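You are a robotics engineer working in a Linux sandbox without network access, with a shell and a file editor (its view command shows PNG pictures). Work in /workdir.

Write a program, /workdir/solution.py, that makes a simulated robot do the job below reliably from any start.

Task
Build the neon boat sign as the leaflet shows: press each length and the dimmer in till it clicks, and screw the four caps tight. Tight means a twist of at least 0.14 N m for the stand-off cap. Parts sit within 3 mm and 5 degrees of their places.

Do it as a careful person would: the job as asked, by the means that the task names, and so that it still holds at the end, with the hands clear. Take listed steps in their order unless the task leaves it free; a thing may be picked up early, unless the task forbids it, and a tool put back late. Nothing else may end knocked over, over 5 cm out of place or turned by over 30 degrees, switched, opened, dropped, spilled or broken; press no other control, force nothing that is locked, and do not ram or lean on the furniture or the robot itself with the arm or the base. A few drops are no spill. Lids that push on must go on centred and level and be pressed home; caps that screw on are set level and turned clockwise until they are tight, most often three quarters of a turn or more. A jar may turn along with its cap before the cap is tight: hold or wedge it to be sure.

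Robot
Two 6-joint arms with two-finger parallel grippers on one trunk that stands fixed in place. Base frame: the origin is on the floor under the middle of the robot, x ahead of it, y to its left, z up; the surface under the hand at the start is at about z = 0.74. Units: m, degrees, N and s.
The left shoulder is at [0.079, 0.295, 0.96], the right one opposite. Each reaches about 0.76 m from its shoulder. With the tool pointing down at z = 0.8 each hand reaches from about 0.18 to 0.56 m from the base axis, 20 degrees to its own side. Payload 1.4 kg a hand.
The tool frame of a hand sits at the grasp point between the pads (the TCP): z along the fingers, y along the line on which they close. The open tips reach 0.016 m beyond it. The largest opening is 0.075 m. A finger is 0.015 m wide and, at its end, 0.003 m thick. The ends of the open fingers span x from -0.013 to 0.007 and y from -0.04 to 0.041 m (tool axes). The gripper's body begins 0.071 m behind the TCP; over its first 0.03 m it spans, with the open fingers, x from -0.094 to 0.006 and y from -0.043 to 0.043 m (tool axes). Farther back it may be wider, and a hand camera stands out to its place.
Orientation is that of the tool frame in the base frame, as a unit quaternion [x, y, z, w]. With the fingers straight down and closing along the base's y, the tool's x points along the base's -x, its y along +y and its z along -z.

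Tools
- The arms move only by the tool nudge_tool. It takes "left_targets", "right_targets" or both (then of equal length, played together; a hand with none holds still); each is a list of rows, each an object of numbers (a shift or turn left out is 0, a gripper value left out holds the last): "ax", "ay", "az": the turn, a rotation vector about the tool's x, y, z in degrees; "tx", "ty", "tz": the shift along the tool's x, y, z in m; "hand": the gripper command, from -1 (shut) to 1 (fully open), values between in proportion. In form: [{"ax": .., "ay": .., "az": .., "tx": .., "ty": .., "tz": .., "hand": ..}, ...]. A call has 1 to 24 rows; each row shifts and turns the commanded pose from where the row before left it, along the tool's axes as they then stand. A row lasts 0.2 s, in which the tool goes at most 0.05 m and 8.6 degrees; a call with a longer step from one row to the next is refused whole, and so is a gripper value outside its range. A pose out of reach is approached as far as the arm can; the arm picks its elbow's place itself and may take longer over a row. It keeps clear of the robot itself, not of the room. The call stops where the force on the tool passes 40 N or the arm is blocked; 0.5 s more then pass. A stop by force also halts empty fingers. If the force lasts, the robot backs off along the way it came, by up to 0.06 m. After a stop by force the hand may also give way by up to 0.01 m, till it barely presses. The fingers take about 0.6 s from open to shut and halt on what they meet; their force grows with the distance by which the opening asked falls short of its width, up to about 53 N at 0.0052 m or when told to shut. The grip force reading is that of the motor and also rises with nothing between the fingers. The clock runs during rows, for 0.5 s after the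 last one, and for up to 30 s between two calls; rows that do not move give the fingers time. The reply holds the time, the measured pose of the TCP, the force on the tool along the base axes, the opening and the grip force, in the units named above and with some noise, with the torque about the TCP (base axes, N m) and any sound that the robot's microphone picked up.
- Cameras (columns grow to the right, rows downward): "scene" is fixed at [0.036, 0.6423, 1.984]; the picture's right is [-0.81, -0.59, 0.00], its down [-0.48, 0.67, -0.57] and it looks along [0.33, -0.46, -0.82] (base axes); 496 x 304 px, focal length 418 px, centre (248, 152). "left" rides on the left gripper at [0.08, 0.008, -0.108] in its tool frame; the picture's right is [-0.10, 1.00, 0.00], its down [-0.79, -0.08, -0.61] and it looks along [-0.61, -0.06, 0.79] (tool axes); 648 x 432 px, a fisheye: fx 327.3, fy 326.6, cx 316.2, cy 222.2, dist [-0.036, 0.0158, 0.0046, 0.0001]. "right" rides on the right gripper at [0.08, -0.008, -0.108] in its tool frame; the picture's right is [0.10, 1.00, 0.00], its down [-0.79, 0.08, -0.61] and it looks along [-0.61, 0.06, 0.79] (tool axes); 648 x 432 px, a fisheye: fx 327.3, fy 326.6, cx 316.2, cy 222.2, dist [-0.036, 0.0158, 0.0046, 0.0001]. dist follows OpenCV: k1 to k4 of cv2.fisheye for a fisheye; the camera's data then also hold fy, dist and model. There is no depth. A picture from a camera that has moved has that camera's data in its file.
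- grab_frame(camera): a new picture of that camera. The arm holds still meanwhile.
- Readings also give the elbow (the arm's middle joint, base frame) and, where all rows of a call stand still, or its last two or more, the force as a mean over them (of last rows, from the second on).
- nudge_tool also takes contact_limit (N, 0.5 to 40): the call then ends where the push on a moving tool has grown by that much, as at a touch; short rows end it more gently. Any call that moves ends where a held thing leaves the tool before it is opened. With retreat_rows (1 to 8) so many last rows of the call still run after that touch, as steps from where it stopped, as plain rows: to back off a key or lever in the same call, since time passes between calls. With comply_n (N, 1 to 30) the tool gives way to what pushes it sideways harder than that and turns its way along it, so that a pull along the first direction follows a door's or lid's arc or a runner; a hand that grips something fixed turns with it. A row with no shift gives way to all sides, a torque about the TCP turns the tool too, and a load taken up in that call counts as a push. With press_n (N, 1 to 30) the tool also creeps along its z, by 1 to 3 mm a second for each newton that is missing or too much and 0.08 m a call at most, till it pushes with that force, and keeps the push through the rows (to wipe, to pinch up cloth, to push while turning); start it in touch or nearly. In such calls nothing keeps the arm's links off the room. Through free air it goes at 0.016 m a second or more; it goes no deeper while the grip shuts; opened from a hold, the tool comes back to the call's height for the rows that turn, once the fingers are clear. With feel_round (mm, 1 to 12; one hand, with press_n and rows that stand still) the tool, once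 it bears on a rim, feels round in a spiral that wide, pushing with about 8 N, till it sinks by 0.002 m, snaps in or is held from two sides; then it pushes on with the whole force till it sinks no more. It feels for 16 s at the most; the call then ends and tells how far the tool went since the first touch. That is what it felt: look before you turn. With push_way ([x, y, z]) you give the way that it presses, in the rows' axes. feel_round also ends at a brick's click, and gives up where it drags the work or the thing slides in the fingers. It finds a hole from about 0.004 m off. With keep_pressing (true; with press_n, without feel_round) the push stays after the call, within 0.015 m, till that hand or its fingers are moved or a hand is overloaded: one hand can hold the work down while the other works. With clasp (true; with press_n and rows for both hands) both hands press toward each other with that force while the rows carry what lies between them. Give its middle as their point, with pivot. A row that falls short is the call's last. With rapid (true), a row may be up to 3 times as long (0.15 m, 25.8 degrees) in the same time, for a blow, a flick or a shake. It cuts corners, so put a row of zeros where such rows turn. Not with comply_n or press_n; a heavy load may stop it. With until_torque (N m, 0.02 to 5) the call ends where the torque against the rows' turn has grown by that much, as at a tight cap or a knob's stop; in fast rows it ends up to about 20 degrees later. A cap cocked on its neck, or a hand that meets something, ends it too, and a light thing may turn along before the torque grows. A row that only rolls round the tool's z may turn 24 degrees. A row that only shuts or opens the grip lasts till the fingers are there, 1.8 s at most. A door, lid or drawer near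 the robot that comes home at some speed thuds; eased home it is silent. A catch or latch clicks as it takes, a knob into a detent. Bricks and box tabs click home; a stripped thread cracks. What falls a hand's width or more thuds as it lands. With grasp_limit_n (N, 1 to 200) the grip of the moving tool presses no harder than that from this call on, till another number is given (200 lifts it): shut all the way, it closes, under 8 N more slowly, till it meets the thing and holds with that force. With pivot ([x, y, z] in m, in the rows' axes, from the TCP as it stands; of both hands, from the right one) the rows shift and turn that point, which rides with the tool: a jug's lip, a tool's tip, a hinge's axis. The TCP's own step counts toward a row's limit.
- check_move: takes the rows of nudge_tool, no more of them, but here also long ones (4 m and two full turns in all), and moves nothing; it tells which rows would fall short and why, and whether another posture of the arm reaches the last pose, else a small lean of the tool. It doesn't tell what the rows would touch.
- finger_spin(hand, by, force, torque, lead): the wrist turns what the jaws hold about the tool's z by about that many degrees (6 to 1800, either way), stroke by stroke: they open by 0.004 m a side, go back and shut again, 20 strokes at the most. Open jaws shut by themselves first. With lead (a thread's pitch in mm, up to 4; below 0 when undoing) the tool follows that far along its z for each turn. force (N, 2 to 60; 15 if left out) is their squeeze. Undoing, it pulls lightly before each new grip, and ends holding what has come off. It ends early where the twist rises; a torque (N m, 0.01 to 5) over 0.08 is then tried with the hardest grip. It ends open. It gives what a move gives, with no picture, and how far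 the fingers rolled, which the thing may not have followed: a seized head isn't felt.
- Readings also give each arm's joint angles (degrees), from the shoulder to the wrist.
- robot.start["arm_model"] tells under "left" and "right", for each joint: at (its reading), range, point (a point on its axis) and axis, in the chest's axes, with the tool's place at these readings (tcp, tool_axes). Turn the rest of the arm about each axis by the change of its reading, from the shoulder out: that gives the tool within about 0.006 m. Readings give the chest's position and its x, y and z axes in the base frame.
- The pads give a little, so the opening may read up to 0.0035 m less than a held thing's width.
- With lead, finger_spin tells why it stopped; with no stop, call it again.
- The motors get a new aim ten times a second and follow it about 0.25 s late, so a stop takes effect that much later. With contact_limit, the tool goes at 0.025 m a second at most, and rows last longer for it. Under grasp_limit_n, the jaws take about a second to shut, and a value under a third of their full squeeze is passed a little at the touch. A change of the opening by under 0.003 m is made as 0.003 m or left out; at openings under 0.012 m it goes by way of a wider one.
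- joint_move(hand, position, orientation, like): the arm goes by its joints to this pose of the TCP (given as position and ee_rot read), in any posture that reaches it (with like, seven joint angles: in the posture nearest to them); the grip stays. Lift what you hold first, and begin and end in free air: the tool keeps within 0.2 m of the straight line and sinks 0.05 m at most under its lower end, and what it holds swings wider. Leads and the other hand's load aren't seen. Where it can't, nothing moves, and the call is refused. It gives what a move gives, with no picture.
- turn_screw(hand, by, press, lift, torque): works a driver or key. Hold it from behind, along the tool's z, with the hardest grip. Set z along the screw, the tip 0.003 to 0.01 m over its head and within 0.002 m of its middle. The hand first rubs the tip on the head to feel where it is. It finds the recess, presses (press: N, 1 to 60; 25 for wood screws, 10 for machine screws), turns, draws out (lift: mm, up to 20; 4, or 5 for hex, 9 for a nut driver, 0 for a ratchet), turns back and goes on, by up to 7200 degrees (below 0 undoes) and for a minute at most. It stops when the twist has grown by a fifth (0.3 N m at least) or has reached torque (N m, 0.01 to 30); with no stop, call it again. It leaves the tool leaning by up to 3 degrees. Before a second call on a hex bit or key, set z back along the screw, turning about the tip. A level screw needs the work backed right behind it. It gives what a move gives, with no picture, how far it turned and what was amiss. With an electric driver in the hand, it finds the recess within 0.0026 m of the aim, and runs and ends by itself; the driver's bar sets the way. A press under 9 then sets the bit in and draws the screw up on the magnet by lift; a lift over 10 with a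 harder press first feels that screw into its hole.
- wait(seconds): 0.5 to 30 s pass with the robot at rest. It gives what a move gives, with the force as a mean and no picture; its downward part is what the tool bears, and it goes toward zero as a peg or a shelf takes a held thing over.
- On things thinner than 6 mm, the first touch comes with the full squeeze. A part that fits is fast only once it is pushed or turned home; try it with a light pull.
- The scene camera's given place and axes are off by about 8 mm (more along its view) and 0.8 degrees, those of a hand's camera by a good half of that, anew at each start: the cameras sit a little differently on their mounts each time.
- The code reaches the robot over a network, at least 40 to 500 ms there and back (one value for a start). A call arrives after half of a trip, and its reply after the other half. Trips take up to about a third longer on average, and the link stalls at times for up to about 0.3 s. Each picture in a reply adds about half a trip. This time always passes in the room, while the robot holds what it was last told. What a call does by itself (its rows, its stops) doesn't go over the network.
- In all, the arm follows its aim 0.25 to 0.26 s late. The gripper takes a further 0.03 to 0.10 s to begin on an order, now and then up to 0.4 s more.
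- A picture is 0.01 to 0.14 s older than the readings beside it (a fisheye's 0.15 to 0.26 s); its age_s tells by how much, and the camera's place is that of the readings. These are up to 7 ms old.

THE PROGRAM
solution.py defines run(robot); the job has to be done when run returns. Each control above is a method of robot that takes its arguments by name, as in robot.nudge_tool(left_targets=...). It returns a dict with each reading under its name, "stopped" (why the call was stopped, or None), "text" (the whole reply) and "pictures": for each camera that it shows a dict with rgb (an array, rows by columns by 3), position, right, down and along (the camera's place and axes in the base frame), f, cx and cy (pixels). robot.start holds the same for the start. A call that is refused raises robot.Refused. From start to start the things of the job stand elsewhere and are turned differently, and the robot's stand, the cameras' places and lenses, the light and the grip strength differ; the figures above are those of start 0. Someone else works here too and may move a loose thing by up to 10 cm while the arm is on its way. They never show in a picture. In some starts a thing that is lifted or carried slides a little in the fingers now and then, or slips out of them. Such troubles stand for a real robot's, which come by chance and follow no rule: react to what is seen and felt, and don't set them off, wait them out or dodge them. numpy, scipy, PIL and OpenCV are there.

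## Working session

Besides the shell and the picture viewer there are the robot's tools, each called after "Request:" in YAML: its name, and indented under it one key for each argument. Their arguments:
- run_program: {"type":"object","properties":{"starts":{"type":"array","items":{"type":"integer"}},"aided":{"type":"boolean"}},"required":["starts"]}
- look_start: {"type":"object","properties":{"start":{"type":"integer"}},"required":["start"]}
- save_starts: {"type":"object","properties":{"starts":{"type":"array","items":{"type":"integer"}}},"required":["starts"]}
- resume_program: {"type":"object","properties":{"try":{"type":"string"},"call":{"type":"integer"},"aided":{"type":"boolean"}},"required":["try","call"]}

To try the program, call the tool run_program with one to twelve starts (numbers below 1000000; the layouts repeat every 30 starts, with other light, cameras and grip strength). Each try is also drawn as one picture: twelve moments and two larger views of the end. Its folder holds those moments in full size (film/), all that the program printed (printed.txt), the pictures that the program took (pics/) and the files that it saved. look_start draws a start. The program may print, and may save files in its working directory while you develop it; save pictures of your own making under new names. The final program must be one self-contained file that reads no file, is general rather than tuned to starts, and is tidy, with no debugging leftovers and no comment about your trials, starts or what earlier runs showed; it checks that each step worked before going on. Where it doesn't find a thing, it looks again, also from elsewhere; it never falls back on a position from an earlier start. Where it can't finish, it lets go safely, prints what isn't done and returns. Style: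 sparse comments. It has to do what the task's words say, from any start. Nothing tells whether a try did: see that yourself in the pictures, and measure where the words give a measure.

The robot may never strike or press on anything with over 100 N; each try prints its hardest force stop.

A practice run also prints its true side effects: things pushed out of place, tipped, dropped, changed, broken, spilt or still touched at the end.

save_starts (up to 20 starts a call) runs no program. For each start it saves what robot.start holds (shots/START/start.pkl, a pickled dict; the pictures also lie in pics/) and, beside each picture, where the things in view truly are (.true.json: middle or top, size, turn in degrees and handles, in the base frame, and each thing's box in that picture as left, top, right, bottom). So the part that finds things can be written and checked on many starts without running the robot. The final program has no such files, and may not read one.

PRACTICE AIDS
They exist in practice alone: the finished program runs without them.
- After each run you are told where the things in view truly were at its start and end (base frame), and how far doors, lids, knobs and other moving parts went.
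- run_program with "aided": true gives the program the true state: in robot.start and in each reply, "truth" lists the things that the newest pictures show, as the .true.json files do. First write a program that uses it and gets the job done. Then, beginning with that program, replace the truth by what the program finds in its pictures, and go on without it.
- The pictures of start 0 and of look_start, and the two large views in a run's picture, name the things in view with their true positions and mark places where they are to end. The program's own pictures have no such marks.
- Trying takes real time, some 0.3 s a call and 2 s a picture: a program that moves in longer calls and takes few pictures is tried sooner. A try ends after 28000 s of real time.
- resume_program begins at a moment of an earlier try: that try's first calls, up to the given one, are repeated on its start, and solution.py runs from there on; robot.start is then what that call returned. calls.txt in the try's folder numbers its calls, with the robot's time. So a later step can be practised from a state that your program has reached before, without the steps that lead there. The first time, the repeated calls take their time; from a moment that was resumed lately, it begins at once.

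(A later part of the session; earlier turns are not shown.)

```bash
cd /workdir && cat src/20_shapes.py src/30_vision.py
```

```text
# ---------------------------------------------------------------- the kit (mm; board: x right, y up)

MM = 0.001
BOARD_HALF = np.array([0.18, 0.135])
CLIP_HEIGHT, SEAT_HEIGHT = 0.0105, 0.002
STUDS = grid((160, -160), (-115, 115))
D_SECTION = np.array([(-6, 4.5), (-6, 0), (-2, 0), (2, 0), (6, 0), (6, 4.5)]
                     + [(6 * np.cos(a), 9 + 6 * np.sin(a)) for a in np.linspace(0, np.pi, 9)]) * MM


def resample(line, step):
    run = np.concatenate([[0], np.cumsum(norm(np.diff(line, axis=0)))])
    at = np.linspace(0, run[-1], max(int(round(run[-1] / step)), 1) + 1)
    return np.stack([np.interp(at, run, column) for column in line.T], 1)


def filleted(corners, radius):
    corners = np.array(corners, float)
    out = [corners[0]]
    for a, b, c in zip(corners, corners[1:], corners[2:]):
        u, v = unit(a - b), unit(c - b)
        half = np.arccos(u @ v) / 2
        centre = b + unit(u + v) * radius / np.sin(half)
        spokes = [b + w * radius / np.tan(half) - centre for w in (u, v)]
        out += list(centre + radius * unit(np.linspace(*spokes, 16)))
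    return np.array(out + [corners[-1]])


def tangents(line):
    return unit(np.gradient(line, axis=0))


def sweep(line, section):
    across = np.cross(UP, tangents(line))
    return line[:, None] + across[:, None] * section[:, :1] + UP * section[:, 1:]


def in_view(eye, points, cores, lead=0.012):
    """Whether the rays to the points pass by the lengths with these cores, as far as they lie by the lead before them."""
    along = unit(points - eye) @ (cores - eye).T
    return ~np.any((norm(cores - eye) ** 2 - along ** 2 < 0.006 ** 2) & (along < norm(points - eye)[:, None] - lead), 1)


class Shape:
    """A solid made of rings, resting on z = 0, with the line along which it can be gripped."""

    def __init__(self, name, colour, rings, line, width, turns=(0,)):
        self.name, self.colour, self.rings, self.line, self.width, self.turns = name, colour, rings, line, width, turns
        self.points = rings.reshape(-1, 3)
        self.height, self.radius = self.points[:, 2].max(), norm(self.points[:, :2]).max()
        self.upright, self.on_side, self.core, self.centre = self, None, rings[2:-2].mean(1), line.mean(0)
        self.length = 0 if line[:, 1].any() else np.ptp(line[:, 0])  # of a straight part
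        along, around = np.diff(rings, axis=0), np.roll(rings, -1, 1) - rings
        faces = unit(np.cross(around[:-1] + around[1:], along + np.roll(along, -1, 1)))
        edges = [(rings[:-1] + along / 2, along, faces, np.roll(faces, 1, 1))]
        for end, sign in ((0, -1), (-1, 1)):
            lid = np.broadcast_to(sign * unit(along[end].mean(0)), faces[end].shape)
            edges.append((rings[end] + around[end] / 2, around[end], faces[end], lid))
        self.edges = [np.concatenate([e[i].reshape(-1, 3) for e in edges]) for i in range(4)]
        self.end = np.repeat([0, 1, 2], [e[0].size // 3 for e in edges])

    def outline(self, eye):
        """Points of the silhouette seen from the eye, the outward directions there, and the end that each is on."""
        at, along, first, second = self.edges
        rim = np.sum((eye - at) * first, 1) * np.sum((eye - at) * second, 1) < 0
        at, out = at[rim], unit(np.cross(along[rim], eye - at[rim]))
        out *= np.sign(np.sum(out * (first + second)[rim], 1, keepdims=True))
        free = in_view(eye, at + 0.0015 * out, self.core, -np.inf)
        return at[free], out[free], self.end[rim][free]

    def span(self, hold):
        """How far apart it holds the pads."""
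        return self.length if self.length and abs(hold[0, 1]) > 0.9 else self.width

    def squashed(self, grasp, scale):
        """The shape as it looks when it gives between the pads."""
        rings = apply(grasp, apply(inv(grasp), self.rings) * (1, scale, 1))
        return Shape(self.name, self.colour, rings, self.line, self.width)


def make_length(name, colour, path, turns=(0,)):
    line = resample(np.c_[path, np.zeros(len(path))] * MM, 0.004)
    shape = Shape(name, colour, sweep(line, D_SECTION), line, 0.012, turns)
    if len(path) == 2:
        foot_to_the_left = pose(turn(0, 90), (0, 0.0075, 0.006))
        shape.on_side = Shape(name, colour, apply(foot_to_the_left, shape.rings), line, 0.015)
        shape.on_side.upright = shape
    return shape


def make_straight(name, colour, length):
    return make_length(name, colour, [(-length / 2, 0), (length / 2, 0)], (0, 180))


def make_dimmer():
    line = np.linspace((-0.025, 0, 0), (0.025, 0, 0), 13)
    section = resample(np.array([(-13, 0), (13, 0), (13, 15), (-13, 15), (-13, 0)]) * MM, 0.0041)[:-1]
    return Shape('dimmer', 'grey', sweep(line, section), line, 0.026, (0, 180))


def make_cap():
    rim = turn(2, np.arange(0, 360, 7.5)) @ (0.012, 0, 0)
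    return Shape('cap', 'steel', rim + np.linspace(0, 0.012, 3)[:, None, None] * UP, np.zeros((1, 3)), 0.024, range(0, 360, 15))


def make_stud():
    rim = turn(2, np.arange(0, 360, 30)) @ (MM, 0, 0)
    rings = np.array([radius * rim + z * MM * UP for radius, z in ((3.2, -2), (3.2, 2), (3.2, 5.8), (2, 7))])
    return Shape('stud', 'steel', rings, np.zeros((1, 3)), 0.0064)


STUD = make_stud()


class Place:
    """Where a part belongs on the board, and the clips that take it."""

    def __init__(self, shape, x, y, clips=(), yaw=0):
        self.shape, self.seat = shape, flat_pose(x * MM, y * MM, SEAT_HEIGHT, yaw)
        self.clips, self.state = np.reshape(clips, (-1, 2)) * MM, 'empty'
        self.turned, self.tries = 0, 0


def make_places():
    """The leaflet's steps, in their order."""
    u, a = np.linspace(-58, 58, 117), np.linspace(0, np.pi, 90)
    wave = make_length('wave', 'blue', np.c_[u, 4.9 * np.sin(u * np.pi / 29)], (0, 180))
    hull = make_length('hull', 'red', filleted([(-82, 15), (-56, -15), (56, -15), (82, 15)], 18))
    jib = make_length('jib', 'green', filleted([(28, 44), (-34, -44), (28, -44)], 9))
    mainsail = make_length('mainsail', 'pink', filleted([(-32, 49), (38, -49), (-32, -49)], 9))
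    sun = make_length('sun', 'orange', np.c_[40 * np.cos(a), 40 * np.sin(a) - 20])
    gull = make_length('gull', 'white', filleted([(-24, 7.5), (0, -8), (24, 7.5)], 9))
    cap = make_cap()
    return [Place(wave, -70, -108, [(-29, 0), (29, 0)]), Place(wave, 70, -108, [(-29, 0), (29, 0)]),
            Place(hull, -60, -59, [(-42, -15), (42, -15)]),
            Place(make_straight('deck line', 'white', 104), -60, -41, [(-34.5, 0), (34.5, 0)]),
            Place(make_straight('mast', 'white', 140), -60, 48, [(-49, 0), (30.5, 0)], 90),
            Place(make_straight('pennant', 'red', 36), -25, 113, [(0, 0)]),
            Place(jib, -114, 32, [(17.5, 28.5), (6, -44)]),
            Place(mainsail, -2, 37, [(-19.5, 31.5), (-7.5, -49)]),
            Place(make_straight('horizon', 'purple', 112), 108, -22, [(-28, 0), (28, 0)]),
            Place(sun, 108, 16, [(-30, 6.7), (30, 6.7)]),
            Place(make_straight('long gleam', 'yellow', 72), 108, -50, [(-24.5, 0), (24.5, 0)]),
            Place(make_straight('short gleam', 'yellow', 40), 108, -78, [(0, 0)]),
            Place(gull, 52, 100.5, [(-14.6, 1), (14.6, 1)]), Place(gull, 112, 74.4, [(-14.6, 1), (14.6, 1)]),
            Place(make_dimmer(), -150, 58, [(0, 0)], 90)] + [Place(cap, x, y, [(0, 0)]) for x, y in STUDS]


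# ---------------------------------------------------------------- the hand (tool frame)

MOUNT = {'left': pose(Rotation.from_matrix([[-0.0972, -0.7871, -0.6091], [0.9953, -0.0768, -0.0596],
                                            [0.0002, -0.6121, 0.7908]]).as_matrix(), (0.0798, 0.0079, -0.1073)),
         'right': pose(Rotation.from_matrix([[0.0978, -0.787, -0.6091], [0.9952, 0.0773, 0.06],
                                             [-0.0002, -0.6121, 0.7908]]).as_matrix(), (0.0799, -0.0079, -0.1073))}
FINGER_CORNERS = np.array([
    [(5.94, 0, 16), (6.41, 2.37, 16), (6.41, 7.23, -11.49), (6.51, 23.21, -50), (-4.49, -0.82, 16), (-46.71, 1.56, -31.18)],
    [(5.25, 0, 16), (6.62, 2.87, 16), (6.34, 7.87, -11.12), (6.62, 23.69, -50), (-4.43, -0.13, 16), (-46.81, 2.18, -31.08)]]) * MM
FINGER_RINGS = np.array([[(6.4, 0, z), (6.4, thick, z), (back, thick, z), (back, 0, z)] for z, thick, back in
                         ((16, 2.7, -4.5), (-11.3, 7.6, -29), (-31, 15.6, -47), (-50, 23.5, -52), (-71, 24, -52))]) * MM
WIDE_OPEN = 0.075


def finger(points, side, opening):
    return (points + np.array([0, opening / 2, 0])) * np.array([1, side, 1])
# ---------------------------------------------------------------- pictures

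TABLE_RGB = np.array([76.0, 130.0, 102.0])
COLOURS = {  # hue from, to; saturation from, to; least brightness
    'table': (136, 168, 0.27, 0.54, 35), 'red': (-14, 15, 0.48, 1, 65), 'orange': (16, 41, 0.55, 1, 115),
    'yellow': (43, 72, 0.42, 1, 100), 'green': (105, 141, 0.54, 1, 65), 'blue': (196, 225, 0.58, 1, 85),
    'purple': (255, 298, 0.35, 1, 75), 'pink': (310, 348, 0.22, 0.75, 100), 'white': (0, 360, 0, 0.22, 135),
    'grey': (0, 360, 0, 0.2, 72), 'floor': (195, 235, 0.25, 0.7, 45)}


def sample(image, at):
    at = np.asarray(at, np.float32)
    if not at.size:
        return np.zeros(at.shape[:2] + image.shape[2:], np.float32)
    return cv2.remap(image, at[..., 0], at[..., 1], cv2.INTER_LINEAR)


def disc(radius):
    return cv2.getStructuringElement(cv2.MORPH_ELLIPSE, (2 * radius + 1,) * 2)


def table_gain(rgb, otherwise):
    """Channel gains that give the green table top its usual colour."""
    pixels = rgb[:340:3, ::3].reshape(-1, 3).astype(float)
    r, g, b = pixels.T
    green = (g > 1.35 * r) & (g < 2.2 * r) & (g > 1.1 * b) & (g < 1.55 * b) & (g > 60)
    return TABLE_RGB / np.median(pixels[green], 0) if green.sum() > 600 else otherwise


def membership(hue, saturation, value, colour, shade):
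    if colour == 'steel':  # it takes on the light and the colours around it
        return ((0.35 - saturation) / 0.15).clip(0, 1) * np.minimum((value - 35) / 70, (235 - value) / 45).clip(0, 1)
    low, high, pale, strong, dim = COLOURS[colour]
    tinted = ((hue - low) % 360 <= high - low) & (saturation >= pale) & (saturation <= strong)
    return tinted * np.maximum(value >= dim, shade * (value >= 0.56 * dim))


class Picture:
    def __init__(self, shot, gain, mount, opening):
        self.focal, self.centre = np.array([shot['f'], shot['fy']]), np.array([shot['cx'], shot['cy']])
        self.raw, self.gain, self.dist, self.opening = shot['rgb'], np.float32(gain), shot['dist'], opening
        self.camera, self.tool, self.masks = None, None, {}
        self.set_mount(mount)

    def rgb(self):
        return cv2.GaussianBlur(np.float32(self.raw), (0, 0), 0.7) * self.gain

    def hsv(self):
        return cv2.cvtColor(self.rgb, cv2.COLOR_RGB2HSV)

    def shrink(self):
        """Frees the memory of all that can be computed again."""
        self.masks.clear()
        for name in ('rgb', 'hsv'):
            vars(self).pop(name, None)

    def set_mount(self, mount):
        self.mount = mount
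        clear = np.zeros(self.raw.shape[:2], np.uint8)
        cv2.circle(clear, tuple(int(c) for c in self.centre), int(1.07 * self.focal[0]), 1, -1)
        slides = grid((0.008, -0.05), np.linspace(-0.062, 0.062, 5), (-0.052, -0.09))
        solids = [slides] + [finger(FINGER_RINGS[i:i + 2].reshape(-1, 3), side, self.opening)
                             for side in (1, -1) for i in range(3)]
        for solid in solids:
            cv2.fillConvexPoly(clear, cv2.convexHull(self.project(apply(inv(mount), solid)).astype(np.int32)), 0)
        self.clear = cv2.erode(clear, disc(4), borderValue=0).astype(np.float32)

    def place(self, tool):
        self.tool, self.camera = tool, tool @ self.mount

    def project(self, points):
        off = np.maximum(norm(points[..., :2]), 1e-9)
        angle = np.minimum(np.arctan2(off, points[..., 2]), 1.5)
        bent = angle * np.polyval([*self.dist[::-1], 1], angle ** 2)
        return points[..., :2] * (bent / off)[..., None] * self.focal + self.centre

    def mask(self, colour, shade=0.0):
        """One where the picture has this colour, and the given value where it has it in shade."""
        if (colour, shade) not in self.masks:
            self.masks[colour, shade] = np.float32(membership(*np.moveaxis(self.hsv, -1, 0), colour, shade))
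        return self.masks[colour, shade]

    def pixels(self, frame, points):
        return self.project(apply(inv(self.camera) @ frame, points))


def plane_points(half, step, z=0.0):
    x, y = (np.arange(-h, h + step / 2, step) for h in half)
    return np.stack(np.broadcast_arrays(x, y[:, None], z), -1)


# ---------------------------------------------------------------- fitting models to edges

def profiles(picture, to_camera, points, across, reach):
    """Pixel rows across the given points, in half-pixel steps, and a pixel's size at each."""
    at, across = apply(to_camera, points), across @ to_camera[:3, :3].T
    size = norm(at) / picture.focal[0]
    steps = np.arange(-2 * reach, 2 * reach + 1) / 2
    return picture.project(at[:, None] + (across * size[:, None])[:, None] * steps[:, None]), size, steps


def summit(strength, choice, steps):
    rows, best = np.arange(len(choice)), choice.argmax(1).clip(2, len(steps) - 3)
    a, b, c = (strength[rows, best + d] for d in (-2, 0, 2))
    return steps[best] + np.clip(0.5 * (a - c) / np.minimum(a - 2 * b + c, -1e-6), -0.75, 0.75), choice[rows, best]


def measure_edges(picture, to_camera, points, across, reach, inside, clear):
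    """Finds, across each point, where a mask ends. Gives offsets (px), pixel sizes, found and visible."""
    at, size, steps = profiles(picture, to_camera, points, across, reach + 3)
    rgb, member, free = sample(picture.rgb, at), sample(inside, at), sample(clear, at)
    strength, steps = norm(rgb[:, 6:-2] - rgb[:, 2:-6]), steps[4:-4]
    gate = (member[:, :-8] - member[:, 8:]).clip(0) * free[:, :-8] * free[:, 8:]
    offset, score = summit(strength, np.minimum(strength, 30 + strength / 4) * gate * (1 - 0.3 * (steps / reach) ** 2), steps)
    return offset, size, score > 10, free[:, len(steps) // 2:len(steps) // 2 + 9].min(1) > 0.5


def measure_lines(picture, to_camera, points, across, reach, widths, clear):
    """The same for thin light lines of the given apparent widths."""
    at, size, steps = profiles(picture, to_camera, points, across, reach + 14)
    grey, free = sample(picture.rgb, at).min(-1), sample(clear, at)
    half = np.clip(np.rint(widths / size), 2, 11).astype(int)[:, None]
    rows, columns = np.arange(len(points))[:, None], np.arange(24, len(steps) - 24)
    left, right = grey[rows, columns - 2 * half], grey[rows, columns + 2 * half]
    strength = sum(grey[rows, columns + k * (half // 2)] for k in (-1, 0, 1)) / 3 - (left + right) / 2
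    gate = (abs(left - right) < 0.5 * strength) * free[rows, columns - 2 * half] * free[rows, columns + 2 * half]
    offset, score = summit(strength, np.minimum(strength, 20 + strength / 4) * gate, steps[columns])
< truncated lines 294-338 >
..., across, reach, picture.mask(shape.colour, shade), clear)
    return points, across, *found, np.ones(len(points))


def fit_shape(pictures, shape, guess, spreads, reaches, pivot=(0, 0, 0), start=None):
    return Fit(lambda frame, reach: [shape_edges(p, frame, shape, reach) for p in pictures],
               guess, spreads, reaches, pivot, start, 0.5)


def fit_mount(hand, pictures):
    """Finds the camera's true place on the hand from the outline of the fingers."""
    def outline(picture):
        points, across = [], []
        for corners, side in zip(FINGER_CORNERS, (SIDE[hand], -SIDE[hand])):
            c = finger(corners, side, picture.opening)
            for a, b, count, ends in ((0, 1, 2, 0.3), (1, 2, 7, 0.1), (2, 3, 10, 0.12), (5, 4, 14, 0.08)):
                at = c[a] + np.linspace(ends, 1 - ends, count)[:, None] * (c[b] - c[a])
                points.append(at)
                across.append(side * unit(np.cross(c[b] - c[a], at - eye)))
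        return np.concatenate(points), np.concatenate(across)

    def backdrop(picture):
        return picture.mask('table') + picture.mask('floor') * (picture.hsv[..., 2] > 80)

    def measure(to_camera, reach):
        for p, (points, across) in zip(pictures, outlines):
            found = measure_edges(p, to_camera, points, across, reach, 1 - backdrop(p), np.ones_like(p.clear))
            yield points, across, *found, np.ones(len(points))

    eye, nominal = MOUNT[hand][:3, 3], inv(MOUNT[hand])
    outlines = [outline(p) for p in pictures]
    sideways = np.arange(-10.5, 11, 1.5)
    shifts, score = grid(sideways, sideways, np.arange(-24, 25, 3)) @ nominal[:3, :3] * MM, 0
    for p, (points, across) in zip(pictures, outlines):
        outer, inner = (sample(backdrop(p), p.project(apply(nominal, points + side * across + shifts[:, None])))
                        for side in (MM, -MM))
        score = score + (outer - inner).sum(1)
    fit = Fit(measure, nominal, (0.006,) * 3 + (0.35,) * 3, (6, 4, 3, 3), eye,
              nominal @ pose(None, shifts[score.argmax()]))
    log('mount',hand,fit.count,fit.share,np.sqrt(np.diag(fit.covariance))*S6,untwist(fit.pose@MOUNT[hand])*S6) #dbg
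    return inv(fit.pose) if fit.count > 80 else None


# ---------------------------------------------------------------- seeing the board

def printed_lines(places):
    lines = [apply(p.seat, p.shape.line[1:-1]) * (1, 1, 0) for p in places if p.state == 'empty' and p.shape.width < 0.013]
    lines = [resample(line, 0.005) for line in lines] or [np.zeros((2, 3))]
    return np.concatenate(lines), np.concatenate([tangents(line) for line in lines])


def board_rim():
    t = np.linspace(-0.95, 0.95, 30)
    sides = [(np.c_[t, t * 0 + s], (0, s, 0)) for s in (1, -1)] + [(np.c_[t * 0 + s, t], (s, 0, 0)) for s in (1, -1)]
    points = np.concatenate([at * (BOARD_HALF - 0.0005) for at, _ in sides])
    return np.c_[points, np.zeros(len(points))], np.repeat([out for _, out in sides], len(t), 0).astype(float)


def covered(picture, solids):
    """The picture's clear pixels, less those behind the given (pose, shape) pairs."""
    clear = picture.clear.astype(np.uint8)
    for frame, shape in solids:
        rings = picture.pixels(frame, shape.rings).astype(np.int32)
        for pair in zip(rings, rings[1:]):
            cv2.fillConvexPoly(clear, cv2.convexHull(np.concatenate(pair)), 0)
    return cv2.erode(clear, disc(2)).astype(np.float32)


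def fit_board(picture, places, guess, spreads, reaches, held=(), start=None):
    lines, along = printed_lines(places)
    rim, outward = board_rim()
    solids = [(p.seat, p.shape) for p in places if p.state == 'seated' and p.shape.width < 0.013]
    solids += [(p.seat, STUD) for p in places if p.state == 'empty' and p.shape.name == 'cap']
    cores = np.concatenate([apply(seat, shape.core) for seat, shape in solids] + [np.zeros((0, 3))])
    clear = covered(picture, held)
    bare = covered(picture, [*held, *[(guess @ p.seat, p.shape) for p in places if p.state != 'empty']])

    def measure(frame, reach):
        to_camera = inv(picture.camera) @ frame
        eye = inv(to_camera)[:3, 3]
        across = unit(np.cross(along, lines - eye))
        widths = 0.003 * abs(np.sum(across * np.cross(UP, along), 1))
        yield lines, across, *measure_lines(picture, to_camera, lines, across, reach, widths, bare), np.full(len(lines), 2.0)
        far = np.sum((eye - rim) * outward, 1) < 0
        across = unit(np.cross(np.cross(UP, outward), eye - rim))[far]
        offset, size, found, visible = measure_edges(picture, to_camera, rim[far], across, reach, 1 - picture.mask('table'), bare)
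        yield rim[far], across, offset, size, found, visible & (eye[2] > 0.3 * norm(eye - rim[far])), np.full(far.sum(), 0.4)
        for seat, shape in solids:
            points, across, offset, size, found, visible, trust = shape_edges(picture, frame @ seat, shape, reach, clear)
            points, across = apply(seat, points), across @ seat[:3, :3].T
            free, mirrored = in_view(eye, points + 0.0015 * across, cores), across[:, 2] < -0.5
            yield points, across, offset, size, found & free, visible & free & ~mirrored, trust * (1.0 if shape is STUD else 0.4)

    return Fit(measure, guess, spreads, reaches, apply(inv(guess), picture.tool[:3, 3]), start)


def best_match(image, anchors, patterns, weights):
    """Lays each pattern of weighted points (in cells) at each anchor; gives the best score and anchor of each."""
    flat = np.array([1, image.shape[1]])
    anchors, patterns = np.rint(anchors).astype(int), np.rint(patterns).astype(int)
    scores = np.array([image.take((anchors @ flat)[:, None] + p, mode='clip') @ np.float32(weights) for p in patterns @ flat])
    return scores.max(1), anchors[scores.argmax(1)]


def spun(points, yaws):
    return apply(pose(turn(2, np.asarray(yaws, float))), points)[..., :2]


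def align_board(picture, places, guess):
    """Slides, turns and scales the pattern of lines and parts till it lies on the picture."""
    step, half = 0.002, np.array([0.28, 0.24])
    at = picture.pixels(guess, plane_points(half, step))
    light = cv2.morphologyEx(sample(picture.hsv[..., 2], at), cv2.MORPH_TOPHAT, disc(5))
    image = cv2.GaussianBlur(np.minimum(light, 30) * sample(picture.clear, at), (0, 0), 1.3)
    points = np.concatenate([apply(p.seat, p.shape.line[::2]) for p in places])
    scales, yaws = grid(np.arange(0.88, 1.13, 0.04), np.arange(-6, 7, 2)).T
    scores, cells = best_match(image, half / step + grid(*[np.arange(-24, 25, 2)] * 2),
                               spun(points, yaws) * scales[:, None, None] / step, np.ones(len(points)))
    best, eye = scores.argmax(), apply(inv(guess), picture.camera[:3, 3])
    return guess @ pose(turn(2, yaws[best]), eye + (np.r_[cells[best] * step - half, 0] - eye) / scales[best])


def find_board_near(picture, places, guesses):
    fits = [fit_board(picture, places, align_board(picture, places, g), (0.03,) * 3 + (5,) * 3, (10, 8, 6, 4, 3, 3))
            for g in guesses]
    best = max(fits, key=lambda f: f.count)
    return best if best.count > 90 and best.share > 0.6 else None


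def search_board(picture, places):
    """Looks for the board anywhere on the table; gives its fit or None."""
    step, half, middle = 0.012, np.array([0.48, 0.66]), flat_pose(0.45, 0, BOARD_Z, 0)
    at = picture.pixels(middle, plane_points(half, step))
    dark = ((picture.hsv[..., 2] < 85) & (picture.mask('table') + picture.mask('floor') == 0)).astype(np.float32)
    image = sample(cv2.blur((dark - picture.mask('table')) * picture.clear, (7, 7)), at)
    points, yaws = plane_points((0.21, 0.165), 0.03).reshape(-1, 3), np.arange(0, 180, 5)
    outside = (abs(points[:, :2]) - BOARD_HALF).max(1)
    scores, cells = best_match(image, grid(np.arange(20, 61), np.arange(20, 91)), spun(points, yaws) / step,
                               -np.sign(outside.round(3)))
    crosswise = abs((yaws - yaws[scores.argmax()]) % 180 - 90) < 45
    for best in (scores.argmax(), np.where(crosswise, scores, -np.inf).argmax()):
        fit = find_board_near(picture, places, [middle @ flat_pose(*cells[best] * step - half, 0, yaws[best] + about)
                                                for about in (0, 180)])
        if fit:
            return fit
    return None


# ---------------------------------------------------------------- seeing the parts

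TABLE = flat_pose(0.5, 0, TABLE_Z, 0)
TABLE_HALF, CELL = (0.42, 0.84), 0.003
STRAY_Z = BOARD_Z + 0.007
WIDE = (16, 10, 6, 4, 3)


class Thing:
    """A loose part: from how far away it was seen, the places that it does not fit, and how often it has been moved."""

    def __init__(self, shape, frame, distance=0.6):
        self.shape, self.pose, self.distance = shape, settled(frame), distance
        self.foot_known, self.misfits, self.carries = False, [], 0


def is_raised(frame):
    return frame[2, 3] > TABLE_Z + 0.012


def settled(frame):
    return frame if is_raised(frame) else flat_pose(*frame[:2, 3], TABLE_Z, yaw_of(frame))


@functools.cache
def pattern(shape):
    """Points on a part (weight 1) and around it (negative), from the middle of its line, for a number of yaws."""
    points = plane_points((shape.radius + 0.012,) * 2, 0.002).reshape(-1, 3)
    away = norm(points[:, None] - shape.line).min(1) - shape.width / 2
    if shape.width > 0.025:
        away = np.maximum(away, abs(points[:, 0]) - shape.line[-1, 0])
    inside, around = points[away < -0.001][::5], points[abs(away - 0.009) < 0.002][::5]
    anchor = shape.line[len(shape.line) // 2]
    yaws = np.arange(0, 1 if len(shape.line) == 1 else 360 // len(shape.turns), 7.5)
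    return (yaws, spun(anchor[None], yaws)[:, 0], spun(np.r_[inside, around] - anchor, yaws) / CELL,
            np.r_[np.ones(len(inside)), np.full(len(around), -0.5)])


def fit_resting(picture, shape, guess, reaches=(8, 5, 3, 3)):
    """Fits a loose part in each way that it may rest: on its foot, or, if straight, on either side."""
    shape, height = shape.upright, 0.001 + 0.007 * norm(guess[:3, 3] - picture.camera[:3, 3])
    spreads = (0.02, 0.02, 0.006, 8, 8, 20) if is_raised(guess) else (0.02, 0.02, height, 0.3, 0.3, 20)
    ways = [(shape, guess)]
    if shape.on_side:
        ways += [(shape.on_side, guess @ pose(turn(2, half))) for half in (0, 180)]
    return [(s, fit_shape([picture], s, g, spreads, reaches)) for s, g in ways]


def likeliest(ways):
    return min(ways, key=lambda way: way[1].misfit)


def shows_crease(picture, shape, frame):
    """Whether a length on its side has the sharp edge of its foot where this pose puts it."""
    to_camera, edge = inv(picture.camera) @ frame, shape.line[1:-1] + (0, 0.0075, 0.012)
    across = unit(np.cross(inv(to_camera)[:3, 3] - edge, (1, 0, 0)))
    light = np.median(sample(picture.rgb.sum(-1), profiles(picture, to_camera, edge, across, 3)[0]), 0)
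    log('  crease %.2f'%np.log(light[:-6] / light[6:]).max()) #dbg
    return (light[:-6] / light[6:]).max() > 1.25


def top_view(picture, height):
    """Where the cells of the table top lie in the picture, and which of them it shows well."""
    points = apply(shifted(TABLE, height * UP), plane_points(TABLE_HALF, CELL))
    at = picture.pixels(np.eye(4), points)
    rays = picture.camera[:3, 3] - points
    distance = norm(rays)
    return at, sample(picture.clear, at) * (distance < 0.6) * (rays[..., 2] > 0.4 * distance)


def tint(shape):
    return 'grey' if shape.colour in ('white', 'steel') else shape.colour


def find_parts(picture, shapes, skip, level=TABLE_Z):
    """The parts that the picture shows whole at this level, outside the cells to be skipped."""
    at, clear = top_view(picture, level - TABLE_Z + 0.008)
    things = []
    for colour in sorted({tint(s) for s in shapes}):
        kinds = [s for s in shapes if tint(s) == colour]
        member = sample(picture.mask(colour), at) * clear * ~skip
        table = sample(picture.mask('table') if level == TABLE_Z else 1 - picture.mask(colour), at) * clear
        image = np.float32(member - table)
        blobs = cv2.morphologyEx(np.uint8(member > 0.5), cv2.MORPH_OPEN, np.ones((2, 2), np.uint8))
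        count, labels, boxes, _ = cv2.connectedComponentsWithStats(blobs)
        for label in range(1, count):
            x, y, w, h, area = boxes[label]
            if area > 1500 or table[max(y - 3, 0):y + h + 3, max(x - 3, 0):x + w + 3].sum() < 2 * (w + h):
                continue
            blob = cv2.dilate(np.uint8(labels[y:y + h, x:x + w] == label), disc(1))
            cells = np.argwhere(blob)[:, ::-1] + (x, y)
            for _ in range(3):
                thing = (image[cells[:, 1], cells[:, 0]] > 0.5).sum() > 20 and match_blob(picture, kinds, image, cells, level)
                if not thing:
                    break
                things.append(thing)
                line = apply(inv(TABLE) @ thing.pose, thing.shape.line)[:, :2]
                cells = cells[norm(cells[:, None] * CELL - TABLE_HALF - line).min(1) > thing.shape.width / 2 + 0.012]
    return things


def match_blob(picture, kinds, image, cells, level):
    """Explains a blob, or a piece of it, by the kind of part that fits best."""
    matches = []
    for shape in kinds:
        yaws, anchors, points, weights = pattern(shape)
        scores, at = best_match(image, cells[::1 + len(cells) // 150], points, weights)
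        best = scores.argmax()
        if scores[best] > 0.55 * abs(weights).sum():
            x, y = TABLE[:2, 3] + at[best] * CELL - TABLE_HALF - anchors[best]
            matches.append((scores[best], shape, flat_pose(x, y, level, yaws[best])))
    for _, shape, guess in sorted(matches, key=lambda m: -m[0])[:2]:
        shape, fit = likeliest(fit_resting(picture, shape, guess))
        if abs(fit.pose[2, 3] - level) < (0.016 if is_raised(guess) else 0.009) and is_whole(picture, shape, fit.pose):
            return Thing(shape, fit.pose, norm(fit.pose[:3, 3] - picture.camera[:3, 3]))
    return None


def is_whole(picture, shape, frame):
    """Whether the part's outline shows all round; on the open table, at both its ends too."""
    _, _, offset, _, found, _, _ = shape_edges(picture, frame, shape, 3)
    good, end = found & (abs(offset) < 1.5), outline_in(picture, frame, shape)[2]
    if is_raised(frame):
        return good.mean() > 0.6
    return good.mean() > (0.87 if shape.name == 'cap' else 0.7) and all(good[end == e].sum() >= 0.55 * (end == e).sum() for e in (1, 2))


def coverage(picture, shape, frame):
    """Along a part at this pose: how many points the picture shows, and how many of them in the part's colour."""
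    points = shape.rings[-1] * (0.6, 0.6, 1) if shape.name == 'cap' else shape.line + 0.013 * UP
    at = picture.pixels(frame, points[None])
    clear = sample(picture.clear, at) > 0.9
    return np.array([clear.sum(), (sample(picture.mask(tint(shape)), at)[clear] > 0.5).sum()])
```

```bash
cd /workdir && sed -n 122,178p src/30_vision.py; cat src/50_bench.py
```

```text
    at, size, steps = profiles(picture, to_camera, points, across, reach + 14)
    grey, free = sample(picture.rgb, at).min(-1), sample(clear, at)
    half = np.clip(np.rint(widths / size), 2, 11).astype(int)[:, None]
    rows, columns = np.arange(len(points))[:, None], np.arange(24, len(steps) - 24)
    left, right = grey[rows, columns - 2 * half], grey[rows, columns + 2 * half]
    strength = sum(grey[rows, columns + k * (half // 2)] for k in (-1, 0, 1)) / 3 - (left + right) / 2
    gate = (abs(left - right) < 0.5 * strength) * free[rows, columns - 2 * half] * free[rows, columns + 2 * half]
    offset, score = summit(strength, np.minimum(strength, 20 + strength / 4) * gate, steps[columns])
    visible = (free[:, len(steps) // 2] > 0.5) & (widths / size > 1.2)
    return offset, size, (score > 11) & visible, visible


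class Fit:
    """Refines a pose on measured edges. The guess is trusted as far as the spreads (m, degrees) about the pivot say.
    Glare may move all edges outward alike, by about the swell (px)."""

    def __init__(self, measure, guess, spreads, reaches, pivot=(0, 0, 0), start=None, swell=0.001):
        prior = np.diag(1 / np.r_[spreads[:3], np.radians(spreads[3:]), swell] ** 2)
        about = pose(None, pivot)
        self.pose = guess if start is None else start
        for reach in reaches:
            points, across, offset, size, found, visible, trust = (np.concatenate(c) for c in zip(*measure(self.pose, reach)))
            jac = (np.c_[across, np.cross(points - pivot, across), size] / size[:, None])[found]
            away, step = np.r_[untwist(inv(guess @ about) @ self.pose @ about), 0], np.zeros(7)
            for scale in (reach, reach / 2, reach / 4, reach / 4):
                weight = trust[found] / (1 + ((offset[found] - jac @ step) / scale) ** 2) ** 2
                information = jac.T @ (jac * weight[:, None])
                step = np.linalg.solve(information + prior, jac.T @ (weight * offset[found]) - prior @ away)
            self.pose = self.pose @ about @ twist(step[:6]) @ inv(about)
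        miss = np.full(len(offset), 9.0)
        miss[found] = abs(offset[found] - jac @ step)
        self.count, self.visible = int((miss < 1.2).sum()), int((visible | found).sum())
        self.share = self.count / max(self.visible, 1)
        self.misfit = np.mean(np.minimum(miss[visible | found], 2) ** 2) if self.visible else 4.0
        self.information, self.covariance = information[:6, :6], np.linalg.inv(information + prior)[:6, :6]
        self.swell=step[6] #dbg
        self.surprise = (away + step) @ prior @ (away + step)


def outline_in(picture, frame, shape):
    eye = apply(inv(frame), picture.camera[:3, 3])
    if shape.name == 'cap' and not is_raised(frame):  # its side mirrors the table, so only its top stands out
        rim = shape.rings[-1]
        return rim, unit(np.cross(np.cross(UP, rim), eye - rim)), np.zeros(len(rim))
    return shape.outline(eye)


def shape_edges(picture, frame, shape, reach, clear=None):
    to_camera = inv(picture.camera) @ frame
    points, across, _ = outline_in(picture, frame, shape)
    clear = picture.clear if clear is None else clear
    shade = 0.45 if is_raised(frame) else 0.7
    found = measure_edges(picture, to_camera, points, across, reach, picture.mask(shape.colour, shade), clear)
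    return points, across, *found, np.ones(len(points))


def fit_shape(pictures, shape, guess, spreads, reaches, pivot=(0, 0, 0), start=None):
# ---------------------------------------------------------------- the bench: what lies where, and where there is room


def hand_points():
    """Points along a finger's edges, and points on the rest of the hand."""
    front, back = FINGER_RINGS[:3, 1], FINGER_RINGS[:3, 2]
    rails = [*FINGER_RINGS[:3].swapaxes(0, 1), (2 * front + back) / 3, (front + 2 * back) / 3]
    edges = np.concatenate([resample(rail[i:i + 2], step) for rail in rails for i, step in ((0, 0.003), (1, 0.007))])
    body = [grid(np.linspace(-0.094, 0.008, 7), np.linspace(-0.045, 0.045, 6), (-0.071, -0.105)),
            grid(np.linspace(-0.052, 0.008, 4), (-0.04, 0.04), (-0.05,)),
            grid((-0.085, -0.005), (-0.04, 0.04), (-0.14, -0.2)),
            grid((0.03, 0.05), (-0.01, 0.01), (-0.11,))]
    return edges, np.concatenate(body)


FINGER_POINTS, BODY_POINTS = hand_points()
CAMERA_POINTS = grid((-0.015, 0.015), (-0.015, 0.015), (-0.026, 0.002))
KNOB = turn(2, np.arange(0, 360, 30)) @ (0.009, 0, 0.022)


def fingers(opening):
    return np.concatenate([finger(FINGER_POINTS, side, opening) for side in (1, -1)])


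@functools.cache
def fixtures(place):
    """Footprints, in the part's frame, of the clips, stops or stud at a place."""
    shape = place.shape
    if shape.name == 'cap':
        return [grid((-0.003, 0.003), (-0.003, 0.003), (0,))]
    line, along = shape.line, tangents(shape.line)
    spots = [(line[0] - 0.002 * along[0], along[0], 0.001, 0.004), (line[-1] + 0.002 * along[-1], along[-1], 0.001, 0.004)]
    for clip in place.clips:
        way = along[norm(line[:, :2] - clip).argmin()]
        spots += [(np.r_[clip, 0] + side * (shape.width / 2 + 0.0018) * np.cross(UP, way), way, 0.004, 0.0012) for side in (1, -1)]
    return [at + grid((-long, long), (-wide, wide)) @ np.array([way, np.cross(UP, way)]) for at, way, long, wide in spots]


class Relief:
    """The heights of all that stands on the table, a millimetre to the cell."""

    def __init__(self, bench, without=None):
        self.fine = cv2.resize(bench.clutter(), None, fx=3, fy=3, interpolation=cv2.INTER_NEAREST)
        layers = [(BOARD_Z, self.cells(apply(bench.board, grid(*np.outer(BOARD_HALF, (-1, 1)), (0,)))))]
        solids = [(t.pose, t.shape) for t in bench.things if t is not without]
        for place in bench.places:
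            seat = bench.board @ place.seat
            layers += [(BOARD_Z + CLIP_HEIGHT, outline) for outline in self.cells(apply(seat, fixtures(place)))]
            solids += [(seat, place.shape)] * (place.state != 'empty')
        for frame, shape in solids:
            rings = apply(frame, shape.rings)
            top, cells = rings[..., 2].max(), self.cells(rings)
            layers += [(top, pair) for pair in np.concatenate([cells[:-1], cells[1:]], 1)]
            if shape.name == 'dimmer':
                layers.append((apply(frame, KNOB)[:, 2].max(), self.cells(apply(frame, KNOB))))
        for top, outline in sorted(layers, key=lambda layer: layer[0]):
            cv2.fillConvexPoly(self.fine, cv2.convexHull(outline), float(top))
        self.fine = cv2.dilate(self.fine, np.ones((3, 3), np.uint8))
        self.coarse = cv2.dilate(self.fine, np.ones((19, 19), np.uint8))

    def cells(self, points):
        cells = np.rint((points[..., :2] - (TABLE[:2, 3] - TABLE_HALF)) / MM + 1).astype(np.int32)
        return np.clip(cells, 0, np.array(self.fine.shape[::-1], np.int32) - 1)

    def room_below(self, layer, points):
        cells = self.cells(points)
        return (points[..., 2] - layer[cells[..., 1], cells[..., 0]]).min(-1)

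    def clearance(self, arm, tools, opening):
        """How far the hand could sink from each pose; negative where it would touch something."""
        if tools.ndim > 2 and len(tools) > 400:
            return np.concatenate([self.clearance(arm, some, opening) for some in np.array_split(tools, len(tools) // 200)])
        body = apply(tools, np.r_[BODY_POINTS, apply(arm.mount, CAMERA_POINTS)])
        tips = apply(tools, fingers(opening))
        return np.minimum(self.room_below(self.fine, tips), self.room_below(self.coarse, body) - 0.005)


class Bench:
    def __init__(self, calibration):
        self.calibration, self.places, self.things = calibration, make_places(), []
        self.cells = apply(TABLE, plane_points(TABLE_HALF, CELL))
        self.bare, self.open, self.pale = (np.zeros(self.cells.shape[:2], bool) for _ in range(3))

    @property
    def board(self):
        return self.calibration.board

    def off_board(self, points):
        return (abs(apply(inv(self.board), points)[..., :2]) - BOARD_HALF).max(-1)

    def is_on_table(self, points):
        cells = np.rint((points[..., :2] - TABLE[:2, 3] + TABLE_HALF) / CELL).astype(int)
        table = (self.bare | self.near_things(0.015)) & (self.off_board(self.cells) > 0)
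        return table[cells[..., 1].clip(0, len(table) - 1), cells[..., 0].clip(0, table.shape[1] - 1)].mean() > 0.95

    def near(self, things, radius):
        near = np.zeros(self.bare.shape, np.uint8)
        for thing in things:
            line = np.rint((apply(inv(TABLE) @ thing.pose, thing.shape.line)[:, :2] + TABLE_HALF) / CELL).astype(np.int32)
            cv2.polylines(near, [np.r_[line, line[-1:]]], False, 1, int((2 * radius + thing.shape.width) / CELL))
        return near > 0

    def near_things(self, radius, without=None):
        return self.near([thing for thing in self.things if thing is not without], radius)

    def remove(self, thing):
        self.bare |= self.near_things(0.008) & ~self.near_things(0.008, thing)
        self.open |= self.near_things(0.02) & ~self.near_things(0.02, thing)
        self.things.remove(thing)

    def forget(self, thing):
        self.bare &= ~self.near([thing], 0.003)
        self.things.remove(thing)

    def note(self, picture, stray=None):
        """Takes in what a picture shows of the table and of the parts on it, and of a stray part on the board."""
        at, clear = top_view(picture, 0)
        bare, floor, pale = (sample(picture.mask(colour), at) * clear > 0.9 for colour in ('table', 'floor', 'grey'))
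        self.bare, self.open, self.pale = self.bare | bare, self.open | bare | floor, self.pale | pale
        for thing in [t for t in self.things if is_gone(picture, t)]:
            self.remove(thing)
        found = find_parts(picture, list({p.shape: 0 for p in self.places}), self.off_board(self.cells) < 0.003)
        if stray and not any(t.shape.upright is stray and self.off_board(t.pose[:3, 3]) < 0.04 for t in found):
            found += self.strays(picture, stray)
        for new in found:
            same = [t for t in self.things if overlap(t, new)]
            if all(new.distance < t.distance + 0.03 for t in same):
                new.misfits, new.carries = [place for t in same for place in t.misfits], sum(t.carries for t in same)
                self.things = [t for t in self.things if t not in same] + [new]

    def strays(self, picture, shape):
        """Parts of a kind that lie about on the board. One that has fallen into its place is noted as loose there."""
        def share_over(thing, place):
            line = apply(inv(self.board @ place.seat) @ thing.pose, thing.shape.line)
            return np.mean(norm((line[:, None] - place.shape.line)[..., :2]).min(1) < (0.005 if place.state == 'empty' else 0.009))

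        filled = [p for p in self.places if p.state != 'empty' and tint(p.shape) == tint(shape)]
        picture.clear = covered(picture, [(self.board @ p.seat, p.shape) for p in filled])
        found = find_parts(picture, [shape], self.off_board(self.cells) > 0.03, STRAY_Z)
        found = [t for t in found if self.off_board(t.pose[:3, 3]) < 0.005 and all(share_over(t, p) < 0.5 for p in filled)]
        for thing, place in itertools.product(found, self.places):
            if place.state == 'empty' and place.shape is thing.shape and thing in found and share_over(thing, place) == 1:
                place.state = 'loose'
                found.remove(thing)
        return found

    def clutter(self):
        """Heights for what is neither table nor part: small things are low, large ones may be tall."""
        unknown = np.uint8(~self.open & ~self.near_things(0.02) & (self.off_board(self.cells) > 0.035))
        unknown &= cv2.dilate(np.uint8(self.pale & ~self.open), disc(10))
        large = cv2.dilate(cv2.morphologyEx(unknown, cv2.MORPH_OPEN, disc(8)), disc(8)) & unknown & (self.cells[..., 0] > 0.55)
        return np.float32(TABLE_Z + 0.02 * cv2.morphologyEx(unknown, cv2.MORPH_OPEN, disc(1)) + 0.25 * large)

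    def free_spots(self, shape, thing=None):
        """Poses on the table with room around the part, and a cost for those with little."""
        free = (self.bare | self.near_things(0.006)) & ~self.near_things(0.003, thing) & (self.off_board(self.cells) > 0)
        room = cv2.distanceTransform(cv2.morphologyEx(np.uint8(free), cv2.MORPH_CLOSE, disc(1)), cv2.DIST_L2, 3) * CELL
        cells = np.argwhere(room[::8, ::8] > 0.02)[:, ::-1] * 8
        yaws = [0] if shape.name == 'cap' else np.arange(0, 360, 30)
        at, yaw = np.repeat(cells * CELL - TABLE_HALF, len(yaws), 0), np.tile(yaws, len(cells))
        local = flat_pose(*at.T, 0, yaw)
        line = np.rint((apply(local, shape.line)[..., :2] + TABLE_HALF) / CELL).astype(int)
        least = room[line[..., 1].clip(0, room.shape[0] - 1), line[..., 0].clip(0, room.shape[1] - 1)].min(1) - shape.width / 2
        keep = (least > (0.021 if shape is not shape.upright else 0.016)) & (local[:, 0, 3] + TABLE[0, 3] < 0.68)
        return TABLE @ local[keep], (0.05 - least[keep]).clip(0) ** 2 * 1200


def is_gone(picture, thing):
    at = picture.pixels(thing.pose, thing.shape.line[None] + 0.008 * UP)
    near = norm(thing.pose[:3, 3] - picture.camera[:3, 3]) < max(thing.distance + 0.05, 0.3)
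    return near and (sample(cv2.erode(picture.mask('table'), disc(4)) * picture.clear, at) > 0.9).mean() > 0.4


def overlap(a, b):
    return norm(apply(a.pose, a.shape.line)[:, None] - apply(b.pose, b.shape.line)).min() < 0.011
```

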